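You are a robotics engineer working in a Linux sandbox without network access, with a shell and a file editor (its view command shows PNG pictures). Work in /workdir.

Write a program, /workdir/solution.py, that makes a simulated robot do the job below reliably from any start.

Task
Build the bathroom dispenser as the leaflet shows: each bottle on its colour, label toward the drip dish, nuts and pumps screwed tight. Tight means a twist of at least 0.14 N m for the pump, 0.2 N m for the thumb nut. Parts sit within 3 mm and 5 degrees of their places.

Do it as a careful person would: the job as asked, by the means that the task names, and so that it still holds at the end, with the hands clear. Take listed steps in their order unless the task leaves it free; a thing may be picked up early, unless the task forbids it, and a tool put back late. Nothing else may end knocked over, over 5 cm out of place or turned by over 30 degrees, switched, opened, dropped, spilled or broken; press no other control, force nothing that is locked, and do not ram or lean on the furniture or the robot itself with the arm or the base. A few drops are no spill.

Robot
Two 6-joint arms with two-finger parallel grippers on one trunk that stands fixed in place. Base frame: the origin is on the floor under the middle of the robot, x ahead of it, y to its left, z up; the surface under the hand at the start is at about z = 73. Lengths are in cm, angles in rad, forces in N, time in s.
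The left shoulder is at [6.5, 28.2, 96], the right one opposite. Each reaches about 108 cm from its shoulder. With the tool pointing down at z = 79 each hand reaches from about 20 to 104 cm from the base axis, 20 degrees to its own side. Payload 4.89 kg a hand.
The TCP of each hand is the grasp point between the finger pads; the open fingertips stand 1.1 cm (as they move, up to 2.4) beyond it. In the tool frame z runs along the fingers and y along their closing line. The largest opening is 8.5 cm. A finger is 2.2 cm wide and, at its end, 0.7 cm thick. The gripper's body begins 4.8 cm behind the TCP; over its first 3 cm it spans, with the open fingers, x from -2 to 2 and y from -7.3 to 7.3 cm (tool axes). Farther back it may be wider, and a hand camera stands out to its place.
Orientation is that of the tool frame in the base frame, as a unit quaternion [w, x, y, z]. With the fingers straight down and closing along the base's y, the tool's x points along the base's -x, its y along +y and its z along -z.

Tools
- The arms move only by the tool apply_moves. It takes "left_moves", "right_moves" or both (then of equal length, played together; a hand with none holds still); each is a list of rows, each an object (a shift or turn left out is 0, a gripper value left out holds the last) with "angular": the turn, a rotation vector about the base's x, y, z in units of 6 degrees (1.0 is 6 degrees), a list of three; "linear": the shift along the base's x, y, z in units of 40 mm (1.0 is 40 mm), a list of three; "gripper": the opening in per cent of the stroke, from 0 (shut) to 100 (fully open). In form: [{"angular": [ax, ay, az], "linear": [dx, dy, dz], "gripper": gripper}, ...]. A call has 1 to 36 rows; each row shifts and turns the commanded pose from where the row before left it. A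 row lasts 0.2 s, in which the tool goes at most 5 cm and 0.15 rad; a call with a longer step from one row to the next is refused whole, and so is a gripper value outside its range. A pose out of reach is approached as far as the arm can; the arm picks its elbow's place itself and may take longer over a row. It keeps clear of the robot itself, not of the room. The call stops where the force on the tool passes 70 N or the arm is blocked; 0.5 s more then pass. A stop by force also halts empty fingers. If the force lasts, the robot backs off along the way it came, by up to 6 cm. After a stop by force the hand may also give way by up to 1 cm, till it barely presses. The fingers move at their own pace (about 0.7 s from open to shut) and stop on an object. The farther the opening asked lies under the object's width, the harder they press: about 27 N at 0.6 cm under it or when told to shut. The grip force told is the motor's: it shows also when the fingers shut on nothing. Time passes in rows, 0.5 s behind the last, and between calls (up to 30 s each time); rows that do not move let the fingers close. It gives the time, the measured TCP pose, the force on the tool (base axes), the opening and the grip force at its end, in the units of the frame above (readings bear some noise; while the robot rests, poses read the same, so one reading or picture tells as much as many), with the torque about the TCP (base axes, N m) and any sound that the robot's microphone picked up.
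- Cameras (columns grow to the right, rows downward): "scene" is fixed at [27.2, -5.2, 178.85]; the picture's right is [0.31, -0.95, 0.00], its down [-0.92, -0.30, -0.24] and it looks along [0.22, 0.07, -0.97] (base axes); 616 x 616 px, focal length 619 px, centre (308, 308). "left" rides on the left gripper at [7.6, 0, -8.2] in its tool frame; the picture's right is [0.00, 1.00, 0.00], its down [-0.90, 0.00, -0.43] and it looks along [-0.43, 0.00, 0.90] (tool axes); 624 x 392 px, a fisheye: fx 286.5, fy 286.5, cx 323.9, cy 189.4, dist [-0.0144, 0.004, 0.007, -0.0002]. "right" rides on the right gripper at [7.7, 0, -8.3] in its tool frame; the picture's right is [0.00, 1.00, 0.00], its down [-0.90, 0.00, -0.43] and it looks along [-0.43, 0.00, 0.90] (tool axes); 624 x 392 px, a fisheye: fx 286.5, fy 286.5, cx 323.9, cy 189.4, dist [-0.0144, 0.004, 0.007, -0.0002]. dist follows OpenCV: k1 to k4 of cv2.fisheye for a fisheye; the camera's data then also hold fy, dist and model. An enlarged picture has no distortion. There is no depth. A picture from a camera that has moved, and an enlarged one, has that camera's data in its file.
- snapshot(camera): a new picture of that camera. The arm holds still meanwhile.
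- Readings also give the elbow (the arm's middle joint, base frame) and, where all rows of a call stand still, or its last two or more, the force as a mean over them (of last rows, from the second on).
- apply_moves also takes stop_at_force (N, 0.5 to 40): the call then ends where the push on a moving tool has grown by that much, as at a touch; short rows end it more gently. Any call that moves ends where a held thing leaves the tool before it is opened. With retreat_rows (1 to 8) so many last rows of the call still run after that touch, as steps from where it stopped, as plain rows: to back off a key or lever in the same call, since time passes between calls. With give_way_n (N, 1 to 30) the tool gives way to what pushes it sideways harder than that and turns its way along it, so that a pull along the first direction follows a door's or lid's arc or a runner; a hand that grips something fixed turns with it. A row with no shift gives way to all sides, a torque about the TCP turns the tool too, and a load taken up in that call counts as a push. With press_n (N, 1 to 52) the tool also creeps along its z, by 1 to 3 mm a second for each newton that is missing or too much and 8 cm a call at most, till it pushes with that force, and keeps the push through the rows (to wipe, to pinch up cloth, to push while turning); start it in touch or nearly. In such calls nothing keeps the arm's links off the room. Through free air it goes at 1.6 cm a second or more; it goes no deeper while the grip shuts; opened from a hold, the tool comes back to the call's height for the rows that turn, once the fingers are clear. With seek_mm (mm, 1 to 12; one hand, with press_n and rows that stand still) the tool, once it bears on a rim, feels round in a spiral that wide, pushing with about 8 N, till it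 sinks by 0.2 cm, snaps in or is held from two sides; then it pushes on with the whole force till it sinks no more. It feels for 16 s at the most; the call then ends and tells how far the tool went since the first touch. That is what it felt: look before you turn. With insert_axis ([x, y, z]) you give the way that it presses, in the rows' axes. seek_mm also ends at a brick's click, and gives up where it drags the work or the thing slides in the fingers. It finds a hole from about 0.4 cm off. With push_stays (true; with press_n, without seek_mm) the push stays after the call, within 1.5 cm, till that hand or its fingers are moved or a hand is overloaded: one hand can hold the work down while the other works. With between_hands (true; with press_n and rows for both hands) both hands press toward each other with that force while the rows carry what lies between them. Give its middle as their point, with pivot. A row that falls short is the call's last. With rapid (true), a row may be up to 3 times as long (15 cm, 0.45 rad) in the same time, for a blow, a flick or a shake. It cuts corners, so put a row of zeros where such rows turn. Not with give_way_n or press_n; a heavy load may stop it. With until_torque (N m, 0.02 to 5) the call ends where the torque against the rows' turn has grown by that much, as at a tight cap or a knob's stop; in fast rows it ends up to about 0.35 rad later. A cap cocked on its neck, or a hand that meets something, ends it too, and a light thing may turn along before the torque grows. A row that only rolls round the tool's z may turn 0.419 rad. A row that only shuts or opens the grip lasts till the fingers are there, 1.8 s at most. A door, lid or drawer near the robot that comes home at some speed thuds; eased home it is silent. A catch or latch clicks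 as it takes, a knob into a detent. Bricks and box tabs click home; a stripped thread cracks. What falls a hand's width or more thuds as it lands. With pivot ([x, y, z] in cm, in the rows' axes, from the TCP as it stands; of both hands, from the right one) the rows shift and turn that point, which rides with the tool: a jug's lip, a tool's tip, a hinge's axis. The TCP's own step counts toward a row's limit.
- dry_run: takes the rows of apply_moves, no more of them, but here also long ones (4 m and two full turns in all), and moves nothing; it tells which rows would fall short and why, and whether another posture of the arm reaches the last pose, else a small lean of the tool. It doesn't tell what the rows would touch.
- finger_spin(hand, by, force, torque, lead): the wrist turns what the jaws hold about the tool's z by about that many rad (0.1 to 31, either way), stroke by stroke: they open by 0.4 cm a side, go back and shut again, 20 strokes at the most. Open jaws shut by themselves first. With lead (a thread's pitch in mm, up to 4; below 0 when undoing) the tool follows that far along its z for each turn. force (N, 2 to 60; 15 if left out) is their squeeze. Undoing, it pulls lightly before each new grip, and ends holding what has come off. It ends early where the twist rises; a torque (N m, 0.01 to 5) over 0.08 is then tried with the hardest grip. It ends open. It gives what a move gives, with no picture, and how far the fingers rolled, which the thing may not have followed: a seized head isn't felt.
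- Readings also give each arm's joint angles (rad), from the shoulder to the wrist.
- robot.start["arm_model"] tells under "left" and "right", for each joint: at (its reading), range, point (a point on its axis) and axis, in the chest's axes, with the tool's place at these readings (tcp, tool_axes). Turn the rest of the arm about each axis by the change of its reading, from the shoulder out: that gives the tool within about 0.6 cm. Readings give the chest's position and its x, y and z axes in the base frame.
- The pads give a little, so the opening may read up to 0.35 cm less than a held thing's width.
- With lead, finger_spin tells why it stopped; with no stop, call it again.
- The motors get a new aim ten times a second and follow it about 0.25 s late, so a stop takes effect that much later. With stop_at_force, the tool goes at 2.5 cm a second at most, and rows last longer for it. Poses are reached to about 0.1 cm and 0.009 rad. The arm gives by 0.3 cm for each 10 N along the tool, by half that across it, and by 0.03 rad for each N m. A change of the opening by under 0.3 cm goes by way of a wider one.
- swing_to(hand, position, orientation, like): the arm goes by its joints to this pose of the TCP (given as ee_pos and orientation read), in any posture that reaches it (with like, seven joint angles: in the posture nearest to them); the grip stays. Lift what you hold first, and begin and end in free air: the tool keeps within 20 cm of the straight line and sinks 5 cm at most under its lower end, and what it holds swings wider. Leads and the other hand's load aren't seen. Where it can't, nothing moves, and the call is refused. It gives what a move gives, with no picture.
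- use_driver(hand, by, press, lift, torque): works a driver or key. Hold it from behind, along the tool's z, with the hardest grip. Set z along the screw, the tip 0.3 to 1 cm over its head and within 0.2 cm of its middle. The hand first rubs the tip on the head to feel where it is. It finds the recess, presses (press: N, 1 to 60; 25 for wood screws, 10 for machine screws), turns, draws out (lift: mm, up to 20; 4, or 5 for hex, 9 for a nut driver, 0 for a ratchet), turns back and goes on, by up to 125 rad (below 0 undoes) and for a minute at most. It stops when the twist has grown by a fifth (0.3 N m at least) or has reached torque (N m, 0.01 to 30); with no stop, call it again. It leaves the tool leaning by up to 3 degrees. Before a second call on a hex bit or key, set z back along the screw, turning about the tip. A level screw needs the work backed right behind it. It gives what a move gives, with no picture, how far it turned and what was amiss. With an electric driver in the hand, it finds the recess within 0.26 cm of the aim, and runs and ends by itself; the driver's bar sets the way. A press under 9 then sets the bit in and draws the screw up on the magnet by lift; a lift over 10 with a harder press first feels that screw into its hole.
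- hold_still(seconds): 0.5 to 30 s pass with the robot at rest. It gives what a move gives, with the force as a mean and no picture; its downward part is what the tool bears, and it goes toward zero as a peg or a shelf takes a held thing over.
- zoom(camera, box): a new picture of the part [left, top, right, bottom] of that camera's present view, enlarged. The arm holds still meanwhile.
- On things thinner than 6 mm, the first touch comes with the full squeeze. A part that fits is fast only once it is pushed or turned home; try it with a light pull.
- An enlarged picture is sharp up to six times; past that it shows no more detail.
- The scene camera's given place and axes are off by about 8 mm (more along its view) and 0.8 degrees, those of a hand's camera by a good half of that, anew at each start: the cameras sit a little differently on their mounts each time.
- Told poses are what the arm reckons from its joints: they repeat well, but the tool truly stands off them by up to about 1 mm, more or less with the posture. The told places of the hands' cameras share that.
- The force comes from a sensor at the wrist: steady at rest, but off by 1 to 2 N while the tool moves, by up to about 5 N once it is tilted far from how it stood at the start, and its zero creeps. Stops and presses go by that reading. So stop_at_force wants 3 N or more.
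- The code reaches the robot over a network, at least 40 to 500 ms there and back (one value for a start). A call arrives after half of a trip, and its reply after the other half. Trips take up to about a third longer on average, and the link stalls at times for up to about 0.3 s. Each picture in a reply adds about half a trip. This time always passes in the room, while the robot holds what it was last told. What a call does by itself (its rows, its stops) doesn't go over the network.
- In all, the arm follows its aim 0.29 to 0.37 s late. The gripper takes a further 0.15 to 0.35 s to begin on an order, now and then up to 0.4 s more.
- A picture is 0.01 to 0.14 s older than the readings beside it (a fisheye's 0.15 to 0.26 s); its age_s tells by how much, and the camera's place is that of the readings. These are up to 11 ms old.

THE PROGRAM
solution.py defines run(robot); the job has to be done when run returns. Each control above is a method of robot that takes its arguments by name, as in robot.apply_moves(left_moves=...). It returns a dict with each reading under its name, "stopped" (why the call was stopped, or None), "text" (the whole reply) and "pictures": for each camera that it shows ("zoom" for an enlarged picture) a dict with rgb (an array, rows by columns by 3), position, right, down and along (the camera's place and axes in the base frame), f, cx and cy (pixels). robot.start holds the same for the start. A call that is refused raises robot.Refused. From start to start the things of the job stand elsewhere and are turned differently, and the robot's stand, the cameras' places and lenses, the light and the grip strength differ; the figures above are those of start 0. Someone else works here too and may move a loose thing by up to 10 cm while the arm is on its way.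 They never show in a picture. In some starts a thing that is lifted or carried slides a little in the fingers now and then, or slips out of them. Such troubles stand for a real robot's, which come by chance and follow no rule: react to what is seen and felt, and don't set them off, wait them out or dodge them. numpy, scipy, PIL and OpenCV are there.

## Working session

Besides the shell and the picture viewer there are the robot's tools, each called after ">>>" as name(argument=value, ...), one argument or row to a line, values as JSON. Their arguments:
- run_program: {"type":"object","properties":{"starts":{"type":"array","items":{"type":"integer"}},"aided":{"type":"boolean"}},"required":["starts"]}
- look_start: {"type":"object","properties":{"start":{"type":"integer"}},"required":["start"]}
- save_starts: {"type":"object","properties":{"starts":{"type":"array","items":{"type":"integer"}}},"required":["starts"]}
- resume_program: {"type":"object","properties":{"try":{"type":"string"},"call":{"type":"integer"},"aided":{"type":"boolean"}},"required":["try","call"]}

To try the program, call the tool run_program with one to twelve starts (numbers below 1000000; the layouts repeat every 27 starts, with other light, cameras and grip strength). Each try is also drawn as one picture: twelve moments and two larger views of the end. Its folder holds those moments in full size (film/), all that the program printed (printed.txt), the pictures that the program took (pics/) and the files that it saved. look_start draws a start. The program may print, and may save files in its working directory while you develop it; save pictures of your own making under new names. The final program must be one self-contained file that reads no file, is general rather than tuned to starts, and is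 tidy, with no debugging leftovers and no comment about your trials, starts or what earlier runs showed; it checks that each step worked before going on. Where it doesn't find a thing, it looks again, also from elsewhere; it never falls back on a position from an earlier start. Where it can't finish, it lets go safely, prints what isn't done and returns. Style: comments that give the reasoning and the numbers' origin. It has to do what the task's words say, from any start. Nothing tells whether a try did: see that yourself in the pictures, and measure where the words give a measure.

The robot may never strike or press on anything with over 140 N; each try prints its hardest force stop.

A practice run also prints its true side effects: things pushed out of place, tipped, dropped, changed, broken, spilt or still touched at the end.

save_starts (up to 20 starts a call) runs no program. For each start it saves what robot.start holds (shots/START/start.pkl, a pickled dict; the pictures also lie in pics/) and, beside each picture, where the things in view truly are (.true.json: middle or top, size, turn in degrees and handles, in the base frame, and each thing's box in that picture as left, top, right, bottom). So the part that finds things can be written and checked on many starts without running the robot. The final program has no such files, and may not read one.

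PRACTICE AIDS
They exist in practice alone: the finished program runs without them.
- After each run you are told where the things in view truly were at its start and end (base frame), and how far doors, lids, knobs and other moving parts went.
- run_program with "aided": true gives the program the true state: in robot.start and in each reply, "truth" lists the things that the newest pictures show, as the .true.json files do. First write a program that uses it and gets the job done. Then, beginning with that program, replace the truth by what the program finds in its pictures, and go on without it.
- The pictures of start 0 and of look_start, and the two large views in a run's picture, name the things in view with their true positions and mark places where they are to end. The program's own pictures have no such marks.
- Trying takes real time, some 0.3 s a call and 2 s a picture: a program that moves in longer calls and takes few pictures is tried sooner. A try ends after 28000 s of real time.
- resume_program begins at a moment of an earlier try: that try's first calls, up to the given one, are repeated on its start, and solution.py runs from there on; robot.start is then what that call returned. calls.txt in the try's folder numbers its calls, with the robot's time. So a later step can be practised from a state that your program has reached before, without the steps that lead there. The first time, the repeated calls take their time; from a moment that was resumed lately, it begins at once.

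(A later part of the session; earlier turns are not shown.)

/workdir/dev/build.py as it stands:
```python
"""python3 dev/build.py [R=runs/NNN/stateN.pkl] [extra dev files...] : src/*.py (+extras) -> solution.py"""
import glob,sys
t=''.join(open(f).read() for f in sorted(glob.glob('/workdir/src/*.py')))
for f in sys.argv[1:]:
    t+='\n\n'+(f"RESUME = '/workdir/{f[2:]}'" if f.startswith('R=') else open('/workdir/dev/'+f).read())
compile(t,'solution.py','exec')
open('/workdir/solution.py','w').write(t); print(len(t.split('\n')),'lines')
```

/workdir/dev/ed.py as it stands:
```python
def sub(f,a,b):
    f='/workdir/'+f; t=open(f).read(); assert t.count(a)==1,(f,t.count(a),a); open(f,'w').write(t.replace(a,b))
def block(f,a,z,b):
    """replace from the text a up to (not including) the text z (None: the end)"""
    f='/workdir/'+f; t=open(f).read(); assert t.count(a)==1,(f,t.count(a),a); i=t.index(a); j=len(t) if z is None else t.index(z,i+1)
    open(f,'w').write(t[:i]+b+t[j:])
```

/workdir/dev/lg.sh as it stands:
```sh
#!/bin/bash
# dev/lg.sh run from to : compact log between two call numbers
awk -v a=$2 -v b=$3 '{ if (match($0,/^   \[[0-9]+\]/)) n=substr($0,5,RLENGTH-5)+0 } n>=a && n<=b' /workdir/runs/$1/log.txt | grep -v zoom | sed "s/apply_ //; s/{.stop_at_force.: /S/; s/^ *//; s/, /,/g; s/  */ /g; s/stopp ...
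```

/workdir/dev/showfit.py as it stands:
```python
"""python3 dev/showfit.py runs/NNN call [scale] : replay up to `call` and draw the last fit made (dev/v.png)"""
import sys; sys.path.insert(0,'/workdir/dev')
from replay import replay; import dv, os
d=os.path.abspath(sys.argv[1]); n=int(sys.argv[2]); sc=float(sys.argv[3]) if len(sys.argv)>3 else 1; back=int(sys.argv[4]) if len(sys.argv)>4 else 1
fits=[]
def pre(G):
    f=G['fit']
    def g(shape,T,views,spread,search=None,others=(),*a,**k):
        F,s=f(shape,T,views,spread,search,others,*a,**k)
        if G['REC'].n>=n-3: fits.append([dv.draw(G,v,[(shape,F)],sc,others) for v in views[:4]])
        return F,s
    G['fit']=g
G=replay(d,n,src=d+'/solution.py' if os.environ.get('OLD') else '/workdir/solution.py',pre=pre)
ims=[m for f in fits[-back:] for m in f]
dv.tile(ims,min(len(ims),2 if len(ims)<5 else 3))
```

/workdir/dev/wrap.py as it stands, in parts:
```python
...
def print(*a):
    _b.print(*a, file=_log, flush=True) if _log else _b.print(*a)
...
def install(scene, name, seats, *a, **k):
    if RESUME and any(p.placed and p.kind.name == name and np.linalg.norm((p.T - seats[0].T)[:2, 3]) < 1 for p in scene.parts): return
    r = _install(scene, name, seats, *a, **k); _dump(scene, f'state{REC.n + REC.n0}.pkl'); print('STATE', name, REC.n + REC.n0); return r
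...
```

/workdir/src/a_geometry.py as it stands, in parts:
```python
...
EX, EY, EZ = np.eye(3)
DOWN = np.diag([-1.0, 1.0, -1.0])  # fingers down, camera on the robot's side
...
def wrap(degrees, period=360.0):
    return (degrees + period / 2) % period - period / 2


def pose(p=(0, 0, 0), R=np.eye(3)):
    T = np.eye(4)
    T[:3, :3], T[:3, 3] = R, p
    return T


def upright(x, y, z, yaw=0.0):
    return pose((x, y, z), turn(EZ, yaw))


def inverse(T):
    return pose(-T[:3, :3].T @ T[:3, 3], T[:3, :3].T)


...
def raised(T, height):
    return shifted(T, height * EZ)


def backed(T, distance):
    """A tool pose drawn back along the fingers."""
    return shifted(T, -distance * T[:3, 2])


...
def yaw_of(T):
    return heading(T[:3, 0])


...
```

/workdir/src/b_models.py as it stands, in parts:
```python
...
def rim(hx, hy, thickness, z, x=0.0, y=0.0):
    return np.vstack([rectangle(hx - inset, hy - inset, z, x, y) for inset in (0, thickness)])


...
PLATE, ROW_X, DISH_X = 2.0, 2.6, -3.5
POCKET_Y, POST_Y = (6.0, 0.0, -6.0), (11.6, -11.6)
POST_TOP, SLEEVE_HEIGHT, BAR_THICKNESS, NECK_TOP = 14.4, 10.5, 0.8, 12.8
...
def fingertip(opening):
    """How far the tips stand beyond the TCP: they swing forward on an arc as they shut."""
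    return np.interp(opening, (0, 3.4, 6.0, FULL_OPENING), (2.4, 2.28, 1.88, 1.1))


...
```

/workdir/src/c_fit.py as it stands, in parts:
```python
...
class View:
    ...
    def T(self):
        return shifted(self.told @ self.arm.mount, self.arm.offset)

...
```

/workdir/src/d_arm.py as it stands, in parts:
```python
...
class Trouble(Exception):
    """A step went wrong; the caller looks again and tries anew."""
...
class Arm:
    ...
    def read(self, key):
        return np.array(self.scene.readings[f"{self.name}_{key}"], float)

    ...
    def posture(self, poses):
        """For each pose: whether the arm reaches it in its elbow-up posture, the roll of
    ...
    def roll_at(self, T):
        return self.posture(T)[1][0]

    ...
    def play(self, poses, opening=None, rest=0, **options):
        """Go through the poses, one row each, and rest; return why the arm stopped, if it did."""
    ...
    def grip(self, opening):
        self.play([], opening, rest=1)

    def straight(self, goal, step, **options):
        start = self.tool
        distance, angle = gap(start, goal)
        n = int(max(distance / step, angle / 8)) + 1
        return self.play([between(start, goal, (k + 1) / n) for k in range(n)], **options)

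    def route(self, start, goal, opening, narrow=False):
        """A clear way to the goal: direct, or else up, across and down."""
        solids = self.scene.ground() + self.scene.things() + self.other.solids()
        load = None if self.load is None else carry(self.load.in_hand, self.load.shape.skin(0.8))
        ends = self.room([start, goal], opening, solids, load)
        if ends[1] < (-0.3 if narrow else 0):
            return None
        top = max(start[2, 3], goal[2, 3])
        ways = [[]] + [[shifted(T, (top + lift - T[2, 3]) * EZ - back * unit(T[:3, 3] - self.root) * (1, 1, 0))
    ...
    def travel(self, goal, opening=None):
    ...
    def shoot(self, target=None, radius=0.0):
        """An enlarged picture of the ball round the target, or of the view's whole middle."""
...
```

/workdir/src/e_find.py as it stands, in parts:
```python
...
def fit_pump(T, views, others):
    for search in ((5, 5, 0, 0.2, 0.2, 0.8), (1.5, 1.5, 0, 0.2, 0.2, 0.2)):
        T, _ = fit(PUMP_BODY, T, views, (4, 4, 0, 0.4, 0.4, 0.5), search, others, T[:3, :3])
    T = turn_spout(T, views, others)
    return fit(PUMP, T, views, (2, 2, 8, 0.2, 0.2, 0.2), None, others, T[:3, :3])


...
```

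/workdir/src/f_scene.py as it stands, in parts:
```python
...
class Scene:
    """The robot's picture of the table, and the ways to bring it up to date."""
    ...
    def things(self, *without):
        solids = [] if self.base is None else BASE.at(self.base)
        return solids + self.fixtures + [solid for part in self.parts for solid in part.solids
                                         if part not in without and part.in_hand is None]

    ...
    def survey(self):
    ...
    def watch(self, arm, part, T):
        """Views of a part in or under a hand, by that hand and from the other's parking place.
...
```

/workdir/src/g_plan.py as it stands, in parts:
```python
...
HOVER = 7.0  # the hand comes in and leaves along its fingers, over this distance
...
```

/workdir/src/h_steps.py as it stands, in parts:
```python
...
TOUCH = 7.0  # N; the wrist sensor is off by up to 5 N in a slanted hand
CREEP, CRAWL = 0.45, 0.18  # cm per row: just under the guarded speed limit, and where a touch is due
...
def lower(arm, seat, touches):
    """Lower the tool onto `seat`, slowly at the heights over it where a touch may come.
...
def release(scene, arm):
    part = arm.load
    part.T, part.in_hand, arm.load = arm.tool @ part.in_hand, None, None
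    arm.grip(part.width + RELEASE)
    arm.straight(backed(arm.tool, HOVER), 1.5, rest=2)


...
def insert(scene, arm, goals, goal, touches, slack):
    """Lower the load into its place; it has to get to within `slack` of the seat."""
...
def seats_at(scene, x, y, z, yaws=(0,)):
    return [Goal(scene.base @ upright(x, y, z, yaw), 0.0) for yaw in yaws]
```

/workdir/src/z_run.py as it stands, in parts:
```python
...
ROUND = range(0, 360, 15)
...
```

```bash
cd /workdir && tail -3 runs/019_start2/calls.txt | cut -c1-150
cat > src/i_screw.py <<'E'


# ----------------------------------------------------------------------------
# Screwing
# ----------------------------------------------------------------------------
def grip_from_above(scene, arm, part, width, spins):
    """Grip a part that stands on its thread, with the wrist rolled as far back as it goes."""
    # The fingertips stay 0.3 cm over the part's lower rim.
    options = np.array([upright(*part.T[:3, 3], yaw_of(part.T) + spin) @ pose((0.3 + fingertip(width)) * EZ, DOWN)
                        for spin in spins])
    ok, roll, _ = arm.posture(options)
    if not ok.any():
        raise Trouble(f"the {part.kind.name} is out of reach from above")
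    tool = options[np.where(ok, roll, 999).argmin()]
    above = backed(tool, HOVER)
    arm.travel(above @ upright(0, 0, 0, np.clip(arm.roll_at(arm.tool), -150, 150) - arm.roll_at(above)), width + 1.4)
    arm.roll(arm.roll_at(above) - arm.roll_at(arm.tool))
    if arm.straight(backed(tool, 5.5), 1.5) or arm.straight(tool, CREEP, stop_at_force=TOUCH):
        arm.straight(above, 1.5)
        raise Trouble(f"the fingers do not get round the {part.kind.name}")
    zero = arm.read("torque")[2]
    arm.grip(0)
    return zero
E
cat > /tmp/e.py <<'E'
import sys; sys.path.insert(0,'/workdir/dev')
from ed import *
sub('src/d_arm.py','''    def route(self''','''    def roll(self, degrees, lead=0.0, step=22.0, **options):
        """Turn about the fingers' axis, clockwise as the hand sees it, and follow a thread's lead."""
        start, n = self.tool, int(abs(degrees) / step) + 1
        return self.play([start @ upright(0, 0, lead * angle / 360, angle)
                          for angle in np.linspace(0, degrees, n + 1)[1:]], **options)

    def route(self''')
E
python3 /tmp/e.py
cat > dev/s3.py <<'E'
def truth(n):
    return [(t['name'][:9], t['centre'], t['yaw'], t['tilt']) for t in REC.last_truth if n in t['name'] and abs(t['centre'][0]-58.6)<2.5 and t['centre'][2]>80]
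def say(arm, t): print('   >>', t, arm.tool[2,3].round(2), arm.read('contact_force'), arm.read('torque')[2], round(arm.roll_at(arm.tool),1))
def _pump(scene, arm, part):
    release(scene, arm)
    part.T, share = fit_pump(part.T, scene.watch(arm, part, part.T), scene.things(part)); print(truth('pump'), truth('shampoo'))
    zero = grip_from_above(scene, arm, part, 3.25, [0, 180]); say(arm, f'grip {zero}')
    look = lambda: (arm.other.shoot(part.middle, 12), print(truth('pump'), truth('shampoo')))
    arm.roll(40); say(arm, 'cw 40'); look()
    for k in range(3):
        arm.roll(-30, step=8, until_torque=0.1); say(arm, 'ccw 30')
    look()
    arm.straight(raised(arm.tool, 0.05), 0.1); look()
    while True:
        r = arm.roll_at(arm.tool); T = arm.tool
        stop = arm.roll(160 - r, 0.3, 8, until_torque=0.06); say(arm, 'cw'); look()
        part.T = arm.tool @ inverse(T) @ part.T if False else part.T
        if stop: break
        arm.grip(4.7); arm.straight(raised(arm.tool, HOVER), 1.5)
        part.T, share = fit_pump(part.T, scene.watch(arm, part, part.T), scene.things(part))
        zero = grip_from_above(scene, arm, part, 3.25, [s + d for s in (0, 180) for d in range(-25, 26, 5)]); say(arm, f'grip {zero}')
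    for k in range(12):
        arm.roll(2.5); say(arm, 'step')
        if k % 3 == 0: look()
        if arm.read('torque')[2] - zero > 0.22: break
    look()
    for k in range(4):
        arm.roll(-3); say(arm, 'back'); look()
    arm.grip(4.7); arm.straight(raised(arm.tool, HOVER), 1.5); look()
def run(robot):
    scene = Scene(robot); scene.survey()
    for p in scene.parts:
        if p.kind.name == 'nut' and p.placed: nut = p
    nut.T = raised(nut.T, 86.37 - nut.T[2,3])
    install(scene, "pump", seats_at(scene, ROW_X, POCKET_Y[0], PLATE + NECK_TOP - 0.9, ROUND), [9.75, 0.9], finish=_pump)
    arm = scene.arms[1]
    zero = grip_from_above(scene, arm, nut, 2.62, range(0, 360, 30)); say(arm, f'nut grip {zero}')
    for k in range(22):
        arm.roll(1.0 if k < 8 else 3); say(arm, 'nut'); 
        if k % 4 == 0: arm.other.shoot(nut.middle, 12); print(truth('nut'))
E
python3 dev/build.py R=runs/019_start2/state226.pkl s3.py wrap.py; ls runs/019_start2/*.pkl
```

```text
224 645.4 s apply_moves
225 645.9 s zoom
226 646.7 s zoom
2053 lines
runs/019_start2/rec.pkl
runs/019_start2/state226.pkl
runs/019_start2/truth.pkl
```

>>> resume_program(
  try="019_start2",
  call=226,
  aided=true,
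)

```text
start 2: the program ran to its end; ended at 880 s after 115 calls; force stops 0; side effects: disp nut1 is still touched; picture: runs/020_start2/film.png
truly, at the start (base frame, cm): shampoo bottle middle [52.7, 25.6, 79.4], turned 115.0 degrees; conditioner bottle middle [43.5, 22.1, 79.4], turned -82.0 degrees; shower gel bottle middle [43.0, 14.4, 79.4], turned -124.0 degrees; teak sleeve middle [60.0, -24.5, 79.0], turned 90.0 degrees; teak sleeve middle [67.0, -24.5, 79.0], turned 91.0 degrees; drip dish middle [68.1, 16.7, 73.9], turned 104.0 degrees; lock bar middle [42.6, -4.2, 74.6], turned -90.0 degrees; thumb nut middle [39.6, -33.0, 74.0], turned 163.0 degrees; thumb nut middle [35.9, -14.7, 74.0], turned -157.0 degrees; pump middle [54.6, -23.9, 74.7], turned -61.0 degrees; pump middle [85.4, -41.5, 75.1], turned -147.0 degrees; pump middle [69.6, -13.3, 74.3], turned 22.0 degrees; dispenser base middle [56.0, -4.0, 80.2], turned -90.0 degrees; block battery middle [58.5, -51.5, 73.9], turned -90.0 degrees; fuse middle [67.5, -51.5, 74.1], turned -90.0 degrees; leaflet middle [84.2, -4.2, 86.3], turned -91.0 degrees
truly, at the end (base frame, cm): shampoo bottle middle [58.6, 2.0, 81.4], turned -89.0 degrees; conditioner bottle middle [58.6, -4.0, 81.4], turned -91.0 degrees; shower gel bottle middle [58.6, -10.0, 81.4], turned -90.0 degrees; teak sleeve middle [58.6, -15.6, 80.2], turned 137.0 degrees; teak sleeve middle [58.7, 7.6, 80.2], turned 149.0 degrees; drip dish middle [52.5, -4.0, 75.9], turned 90.0 degrees; lock bar middle [58.7, -4.0, 85.9], turned -90.0 degrees; thumb nut middle [39.6, -33.0, 74.0], turned 163.0 degrees; thumb nut middle [58.6, -15.6, 87.3], turned 169.0 degrees; pump middle [54.6, -23.9, 74.7], turned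 -61.0 degrees; pump middle [58.2, 1.2, 84.2], turned -25.0 degrees; pump middle [69.6, -13.3, 74.3], turned 22.0 degrees; dispenser base middle [56.0, -4.0, 80.2], turned -90.0 degrees; leaflet middle [84.2, -4.2, 86.3], turned -91.0 degrees; flask handle middle [53.5, 43.8, 78.8], turned -90.0 degrees; block battery middle [58.5, -51.5, 73.9], turned -90.0 degrees
real 371 cpu 35
```

```bash
cd /workdir && dev/lg.sh 020_start2 0 199 150 | grep -v "^fit None v1" | grep -v "^\[[0-9]*\] [0-9]*s r n1 p.*op[23]\.[0-9]*/2" | sed "s/'//g; s/shampoo b/B/" | tr '\n' '|' | sed 's/|>> /;/g' | tr '|' '\n' | cut -c1-330
```

```text
[1] 676s r n10 p[72.52,-39.5,100.21] F[0.6,0.1,1.1] Tz-0.01 op8.48/0.1 
[3] 680s r n13 p[84.83,-46.5,93.0] F[0.9,-0.2,1.3] Tz-0.01 op8.48/0.1 
[5] 684s r n8 p[74.8,-47.05,90.88] F[0.9,0.4,1.8] Tz-0.03 op8.48/0.0 
fit PUMP v3 s0.75 [ 83.81 -39.75 75. ] yaw -108.7 tilt 99.6 d [-0. -0. 0.] 1.2
[7] 691s r n14 p[79.92,-37.37,82.48] F[1.0,-0.1,1.1] Tz-0.02 op5.09/0.0 
fit PUMP v1 s0.82 [ 83.7 -39.73 75.01] yaw -109.3 tilt 98.6 d [-0.12 0.02 0.01] 1.6
[9] 693s r n3 p[81.07,-38.35,79.27] F[1.7,0.0,1.3] Tz-0.05 op5.09/0.0 
[10] 696s r n8 S7.0} p[82.26,-39.05,76.19] F[1.1,0.1,1.2] Tz-0.03 op5.09/0.1 
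[12] 700s r n4 S25} p[82.25,-39.03,77.69] F[1.3,0.2,1.1] Tz-0.05 op3.28/27.8 
[14] 710s r n36 p[57.21,2.44,100.34] F[0.1,-0.4,2.4] Tz0.07 op3.28/28.4 
fit None v2 s0.76 [ 57.21 2.42 100.4 ] yaw -13.5 tilt 105.9 d [-0.05 -0.02 0.05] 1.1
[18] 714s r n3 p[57.2,2.44,100.32] F[0.3,-0.1,3.0] Tz0.04 op3.28/27.9 
[19] 722s r n36 S7.0} p[57.18,2.4,88.31] F[-0.9,-0.5,4.7] Tz0.03 op3.28/27.4 STOP36
[20] 723s r n1 p[57.27,2.42,88.29] F[-0.3,-0.2,3.7] Tz0.1 op4.19/0.0 
[21] 726s r n7 p[50.6,3.7,89.95] F[0.4,-0.1,2.7] Tz0.04 op4.19/0.0 
fit PUMP v2 s0.79 [58.62 2.02 86.94] yaw 57.6 tilt 1.3 d [-0. -0. -0.] 2.8
[(pump,[59.1,2.7,84.7],150.0,0)] [(B,[58.6,2.0,81.4],-90.0,0)]
[24] 733s r n17 p[58.55,2.09,96.61] F[1.6,0.2,1.4] Tz-0.01 op4.67/0.0 
[25] 735s r n6 p[58.54,2.09,96.59] F[0.9,-0.3,0.9] Tz-0.02 op4.67/0.1 
[26] 736s r n2 p[58.63,1.98,94.99] F[1.0,0.3,1.5] Tz0.0 op4.67/0.0 
[27] 740s r n13 S7.0} p[58.42,1.97,89.5] F[1.2,0.4,1.1] Tz0.0 op4.67/0.1 ;grip 0.0 89.54 [ 1.6 -0.2 1.6] -0.01 -28.6
[29] 743s r n2 p[58.37,2.03,89.49] F[1.0,1.3,1.1] Tz0.01 op3.28/28.0 ;cw 40 89.5 [1. 1.3 1.1] 0.01 11.6
[(pump,[59.4,2.3,84.7],110.0,0)] [(B,[58.6,2.0,81.4],-91.0,0)]
[31] 745s r n4 {until_torque: 0.1} p[58.43,1.96,89.51] F[1.0,-0.7,1.4] Tz-0.02 op3.28/28.0 ;ccw 30 89.52 [ 1. -0.7 1.4] -0.02 -18.3
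[32] 748s r n4 {until_torque: 0.1} p[58.46,1.93,89.51] F[1.2,-0.4,0.9] Tz0.0 op3.28/28.6 ;ccw 30 89.52 [ 1.2 -0.4 0.9] 0.0 -48.5
[33] 749s r n4 {until_torque: 0.1} p[58.47,1.98,89.54] F[1.9,0.0,0.9] Tz0.0 op3.28/27.8 ;ccw 30 89.55 [1.9 0. 0.9] 0.0 -78.7
[(pump,[58.2,2.9,84.7],-160.0,1)] [(B,[58.5,2.0,81.4],-89.0,1)]
[(pump,[58.2,2.9,84.7],-160.0,1)] [(B,[58.5,2.0,81.4],-89.0,1)]
[37] 761s r n30 {until_torque: 0.06} p[58.44,2.06,89.39] F[3.4,2.3,3.5] Tz0.04 op3.28/27.7 ;cw 89.4 [3.4 2.3 3.5] 0.04 160.1
[(pump,[57.9,1.2,84.6],-38.0,1)] [(B,[58.5,1.9,81.5],-91.0,1)]
[39] 763s r n1 p[58.38,1.99,89.31] F[0.9,0.2,1.2] Tz-0.01 op4.67/0.1 
[40] 765s r n5 p[58.4,2.0,96.31] F[1.2,0.3,0.6] Tz-0.02 op4.67/0.1 
fit PUMP v2 s0.74 [58.58 2.03 86.85] yaw -128.0 tilt 1.4 d [ 0. 0. -0.01] 1.5
[43] 769s r n4 p[58.55,2.0,96.42] F[1.2,0.0,0.5] Tz-0.02 op4.67/0.0 
[44] 772s r n10 p[58.55,2.01,96.44] F[1.0,0.4,0.7] Tz0.0 op4.67/0.1 
[45] 774s r n2 p[58.49,2.1,94.87] F[1.0,0.2,1.3] Tz-0.01 op4.67/0.2 
[46] 777s r n13 S7.0} p[58.54,1.94,89.43] F[0.8,0.0,1.5] Tz-0.03 op4.67/0.1 ;grip -0.03 89.47 [1. 0.3 1.5] -0.02 -48.0
[48] 789s r n26 {until_torque: 0.06} p[58.56,1.98,89.3] F[1.0,2.3,5.5] Tz0.02 op3.28/27.8 ;cw 89.31 [1. 2.3 5.5] 0.02 159.8
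[(pump,[59.3,2.2,84.4],114.0,1)] [(B,[58.5,1.9,81.4],-91.0,1)]
[50] 792s r n1 p[58.52,1.99,89.31] F[0.9,0.5,0.3] Tz0.0 op4.67/0.0 
[51] 794s r n5 p[58.54,1.87,96.16] F[0.9,0.1,0.7] Tz-0.02 op4.67/0.1 
fit PUMP v2 s0.73 [58.58 2.04 86.69] yaw 21.8 tilt 0.8 d [0. 0.01 0.01] 2.2
[54] 798s r n4 p[58.47,2.11,96.29] F[1.5,0.2,1.2] Tz-0.02 op4.67/0.1 
[55] 802s r n15 p[58.47,2.12,96.3] F[1.2,0.3,0.7] Tz0.0 op4.67/0.0 
[56] 803s r n2 p[58.54,2.03,94.72] F[1.3,0.0,1.1] Tz0.0 op4.67/0.1 
[57] 807s r n13 S7.0} p[58.54,2.03,89.3] F[1.0,0.1,0.6] Tz0.01 op4.67/0.1 ;grip 0.01 89.3 [1.1 0.5 1.2] 0.0 -163.2
[59] 814s r n36 {until_torque: 0.06} p[58.57,2.05,89.2] F[1.4,0.8,1.7] Tz-0.12 op3.23/27.8 stopped in row 19 (right hand): the torque grew by the am;cw 89.21 [1.4 0.8 1.7] -0.12 -30.2
[(pump,[58.3,1.1,84.2],-19.0,0)] [(B,[58.6,2.0,81.4],-89.0,0)];step 89.21 [ 1.4 -0.5 1. ] 0.03 -28.2
[(pump,[58.3,1.1,84.2],-21.0,0)] [(B,[58.6,1.9,81.4],-91.0,0)];step 89.21 [1.1 0.8 0.5] 0.14 -25.8;step 89.2 [1.1 0.1 0.9] 0.15 -23.3;step 89.2 [1.4 0.4 1. ] 0.2 -21.0
[(pump,[58.2,1.2,84.2],-29.0,0)] [(B,[58.6,2.0,81.4],-92.0,0)];step 89.2 [1.3 0.5 0.9] 0.22 -18.6;step 89.2 [1.2 0.4 0.7] 0.23 -16.2;step 89.19 [0.9 0.1 0.7] 0.26 -13.4
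[(pump,[58.1,1.3,84.2],-36.0,0)] [(B,[58.6,2.0,81.4],-92.0,0)]
[(pump,[58.1,1.3,84.2],-36.0,0)] [(B,[58.6,2.0,81.4],-92.0,0)];back 89.19 [0.9 0.4 1. ] -0.03 -15.9
[(pump,[58.1,1.3,84.2],-34.0,0)] [(B,[58.6,2.0,81.4],-89.0,0)];back 89.2 [1. 0.6 0.8] -0.26 -18.6
[(pump,[58.1,1.2,84.2],-31.0,0)] [(B,[58.6,2.0,81.4],-89.0,0)];back 89.2 [1.5 0.2 0.9] -0.24 -21.6
[(pump,[58.2,1.2,84.2],-28.0,0)] [(B,[58.6,2.0,81.4],-89.0,0)];back 89.2 [1.1 0.2 0.7] -0.22 -24.7
[(pump,[58.2,1.2,84.2],-25.0,0)] [(B,[58.6,2.0,81.4],-89.0,0)]
[80] 835s r n1 p[58.57,2.07,89.19] F[1.2,0.0,1.0] Tz-0.02 op4.67/0.0 
[81] 837s r n5 p[58.59,2.09,96.18] F[1.2,0.4,0.5] Tz0.0 op4.67/0.0 
[(pump,[58.2,1.2,84.2],-25.0,0)] [(B,[58.6,2.0,81.4],-89.0,0)]
STATE pump 308
[83] 840s r n8 p[58.48,-15.52,95.97] F[1.0,0.4,0.7] Tz-0.01 op3.97/0.1 
[84] 842s r n6 p[58.49,-15.51,95.95] F[1.0,0.2,0.8] Tz-0.01 op3.97/0.0 
[85] 844s r n1 p[58.52,-15.52,94.48] F[0.9,-0.2,1.2] Tz-0.01 op3.97/0.0 
[86] 847s r n13 S7.0} p[58.51,-15.52,89.03] F[1.3,0.2,1.0] Tz-0.01 op3.97/0.0 ;nut grip -0.01 89.05 [0.5 0.2 2.7] 0.01 -139.5;nut 89.05 [ 1. -0.3 1.7] 0.31 -139.1
[(thumb nut,[58.6,-15.6,87.3],172.0,0)];nut 89.05 [0.8 0.3 0.7] 0.36 -138.3;nut 89.05 [ 0.6 -0.2 1.2] 0.27 -137.1;nut 89.05 [ 1.2 -0.1 1. ] 0.29 -136.1;nut 89.05 [1.1 0.2 1.1] 0.29 -134.9
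[(thumb nut,[58.6,-15.6,87.3],171.0,0)];nut 89.05 [1. 0. 1.2] 0.26 -134.2;nut 89.04 [ 0.1 -0.1 1.4] 0.21 -132.9;nut 89.04 [0.6 0.3 1.1] 0.23 -132.1;nut 89.04 [1. 0.1 0.9] 0.2 -128.9
[(thumb nut,[58.6,-15.6,87.3],170.0,0)];nut 89.04 [1. 0.2 1.2] 0.16 -125.8;nut 89.04 [0.7 0.1 0.9] 0.14 -122.9;nut 89.04 [ 1.2 -0.1 0.6] 0.11 -119.8;nut 89.04 [1.5 0.7 0.9] 0.07 -116.8
[(thumb nut,[58.6,-15.6,87.3],170.0,0)];nut 89.04 [1. 0.4 0.8] 0.04 -113.7;nut 89.04 [ 1.2 -0.1 0.8] 0.2 -111.0;nut 89.04 [ 0.8 -0.2 1.2] 0.32 -108.3;nut 89.04 [1.1 0.2 0.8] 0.3 -104.9
[(thumb nut,[58.6,-15.6,87.3],170.0,0)];nut 89.03 [3.4 2.1 0.9] 0.25 -102.2;nut 89.04 [4.1 2.7 1.2] 0.21 -98.8;nut 89.04 [4. 2.1 0.6] 0.18 -96.0;nut 89.04 [3.8 2.2 1. ] 0.12 -92.8
[(thumb nut,[58.6,-15.6,87.3],169.0,0)];nut 89.04 [4.5 1.8 1.1] 0.11 -89.7
```

```bash
cd /workdir && cat > dev/s4.py <<'E'
def truth(n):
    return [(t['centre'], t['yaw'], t['tilt']) for t in REC.last_truth if n in t['name'] and abs(t['centre'][0]-58.6)<2.5 and t['centre'][2]>80]
def say(arm, t): print('   >>', t, arm.tool[2,3].round(2), arm.read('contact_force'), arm.read('torque')[2], round(arm.roll_at(arm.tool),1))
def run(robot):
    scene = Scene(robot); scene.survey(); arm = scene.arms[1]
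    look = lambda: (arm.other.shoot(np.array([58.6,2,86]), 12), print(truth('pump'), truth('shampoo')))
    for k in range(8):
        T = arm.tool
        stop = arm.straight(raised(T, 0.8), 0.15, stop_at_force=7); say(arm, f'pull {stop is not None}'); look()
        if not stop: break
        arm.straight(T, 0.2); arm.roll(-15, 0.3); say(arm, 'ccw')
    arm.roll(-150 - arm.roll_at(arm.tool)); look()
    lower(arm, raised(arm.tool, -0.8), ()); say(arm, 'down'); look()
    arm.roll(20); arm.straight(raised(arm.tool, 0.8), 0.15, stop_at_force=5); say(arm, 'pull'); look()
    for k in range(3):
        stop = arm.roll(160 - arm.roll_at(arm.tool), 0.3, 8, until_torque=0.06); say(arm, 'cw'); look()
        if stop: break
        arm.grip(4.7); arm.straight(raised(arm.tool, 7), 1.5); arm.roll(-180 if k else -320+0); 
        if not k: arm.roll(140)
        arm.straight(raised(arm.tool, -7), 0.45, stop_at_force=7); arm.grip(0)
    for k in range(16):
        arm.roll(2.5); say(arm, 'step')
        if k % 3 == 0: look()
E
python3 dev/build.py R=runs/019_start2/state226.pkl s4.py wrap.py; sed -n 252,256p runs/020_start2/calls.txt
```

```text
2036 lines
252 736.2 s apply_moves
253 739.9 s apply_moves
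254 741.5 s apply_moves
255 742.9 s apply_moves
256 743.3 s zoom
```

>>> resume_program(
  try="020_start2",
  call=254,
  aided=true,
)

```text
start 2: the program ran to its end; ended at 831 s after 49 calls; force stops 0; side effects: disp pump1 is still touched; picture: runs/021_start2/film.png
truly, at the start (base frame, cm): shampoo bottle middle [52.7, 25.6, 79.4], turned 115.0 degrees; conditioner bottle middle [43.5, 22.1, 79.4], turned -82.0 degrees; shower gel bottle middle [43.0, 14.4, 79.4], turned -124.0 degrees; teak sleeve middle [60.0, -24.5, 79.0], turned 90.0 degrees; teak sleeve middle [67.0, -24.5, 79.0], turned 91.0 degrees; drip dish middle [68.1, 16.7, 73.9], turned 104.0 degrees; lock bar middle [42.6, -4.2, 74.6], turned -90.0 degrees; thumb nut middle [39.6, -33.0, 74.0], turned 163.0 degrees; thumb nut middle [35.9, -14.7, 74.0], turned -157.0 degrees; pump middle [54.6, -23.9, 74.7], turned -61.0 degrees; pump middle [85.4, -41.5, 75.1], turned -147.0 degrees; pump middle [69.6, -13.3, 74.3], turned 22.0 degrees; dispenser base middle [56.0, -4.0, 80.2], turned -90.0 degrees; block battery middle [58.5, -51.5, 73.9], turned -90.0 degrees; fuse middle [67.5, -51.5, 74.1], turned -90.0 degrees; leaflet middle [84.2, -4.2, 86.3], turned -91.0 degrees
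truly, at the end (base frame, cm): shampoo bottle middle [58.6, 2.0, 81.4], turned -92.0 degrees; conditioner bottle middle [58.6, -4.0, 81.4], turned -91.0 degrees; shower gel bottle middle [58.6, -10.0, 81.4], turned -90.0 degrees; teak sleeve middle [58.6, 7.6, 80.2], turned 149.0 degrees; drip dish middle [52.5, -4.0, 75.9], turned 90.0 degrees; lock bar middle [58.6, -4.0, 85.9], turned -90.0 degrees; thumb nut middle [39.6, -33.0, 74.0], turned 163.0 degrees; thumb nut middle [58.6, -15.6, 87.3], turned 172.0 degrees; pump middle [54.6, -23.9, 74.7], turned -61.0 degrees; pump middle [59.5, 1.9, 84.2], turned 90.0 degrees; pump middle [69.6, -13.3, 74.3], turned 22.0 degrees; dispenser base middle [56.0, -4.0, 80.2], turned -90.0 degrees; leaflet middle [84.2, -4.2, 86.3], turned -91.0 degrees; flask handle middle [53.5, 43.8, 78.8], turned -90.0 degrees; steel lid middle [43.0, 44.5, 75.3], turned -90.0 degrees
real 186 cpu 2
```

```bash
cd /workdir && grep -v "^   \[" runs/021_start2/log.txt | sed 's/  */ /g' | tr '\n' ';' | cut -c1-3000; echo; grep -i "crack\|sound\|click" runs/02[01]_start2/log.txt | head -3
```

```text
 >> pull False 90.36 [ 1. -0.1 0.4] -0.03 -28.6;[([59.0, 2.8, 85.5], 150.0, 0)] [([58.6, 2.0, 81.4], -90.0, 0)];[([57.4, 1.9, 85.5], -89.0, 1)] [([58.6, 2.0, 81.4], -90.0, 0)]; >> down 89.56 [1.8 1. 2.1] -0.01 -150.0;[([57.5, 1.9, 84.7], -88.0, 1)] [([58.5, 1.9, 81.4], -90.0, 1)]; >> pull 89.56 [1.8 0.5 0.2] 0.0 -130.3;[([57.6, 2.2, 84.7], -108.0, 1)] [([58.5, 1.9, 81.4], -90.0, 1)]; >> cw 89.32 [3.5 2. 4.9] 0.03 160.2;[([57.9, 1.2, 84.5], -37.0, 1)] [([58.5, 1.9, 81.4], -90.0, 1)]; >> cw 89.04 [1.8 1.3 3.6] 0.02 160.0;[([59.0, 2.6, 84.3], 143.0, 1)] [([58.5, 1.9, 81.4], -90.0, 1)]; >> cw 88.87 [2.1 1.1 0.6] -0.11 8.4;[([59.3, 2.3, 84.3], 115.0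, 1)] [([58.5, 2.0, 81.4], -89.0, 1)]; >> step 88.87 [ 1.3 -0.3 1.3] 0.0 10.5;[([59.3, 2.3, 84.3], 112.0, 1)] [([58.5, 1.9, 81.4], -91.0, 0)]; >> step 88.87 [1.6 0.6 1.1] 0.08 13.0; >> step 88.87 [1.3 0.5 1. ] 0.12 15.2; >> step 88.86 [1.1 0.1 0.8] 0.15 17.8;[([59.4, 2.2, 84.3], 105.0, 0)] [([58.5, 2.0, 81.4], -92.0, 0)]; >> step 88.86 [1.5 0.5 0.8] 0.18 20.3; >> step 88.86 [2. 0.9 1.2] 0.2 22.8; >> step 88.86 [ 0.9 -0.2 0.8] 0.17 25.5;[([59.4, 2.1, 84.3], 100.0, 0)] [([58.6, 2.0, 81.4], -92.0, 0)]; >> step 88.86 [1.1 0. 1. ] 0.2 27.8; >> step 88.85 [1.6 0.3 1.1] 0.24 30.5; >> step 88.85 [1.8 0.2 1. ] 0.25 32.6;[([59.4, 2.0, 84.2], 94.0, 0)] [([58.6, 2.0, 81.4], -92.0, 0)]; >> step 88.85 [1.3 0.5 0.8] 0.24 35.2; >> step 88.85 [1. 0.4 0.6] 0.34 37.7; >> step 88.85 [3.2 2. 0.9] 0.4 40.0;[([59.5, 1.9, 84.2], 90.0, 0)] [([58.6, 2.0, 81.4], -92.0, 0)]; >> step 88.85 [1. 0.9 1.1] 0.52 42.1; >> step 88.85 [0.8 0.6 0.7] 0.41 44.7; >> step 88.85 [1.3 0.7 0.5] 0.33 47.4;[([59.5, 1.9, 84.2], 90.0, 0)] [([58.6, 2.0, 81.4], -92.0, 0)];
```

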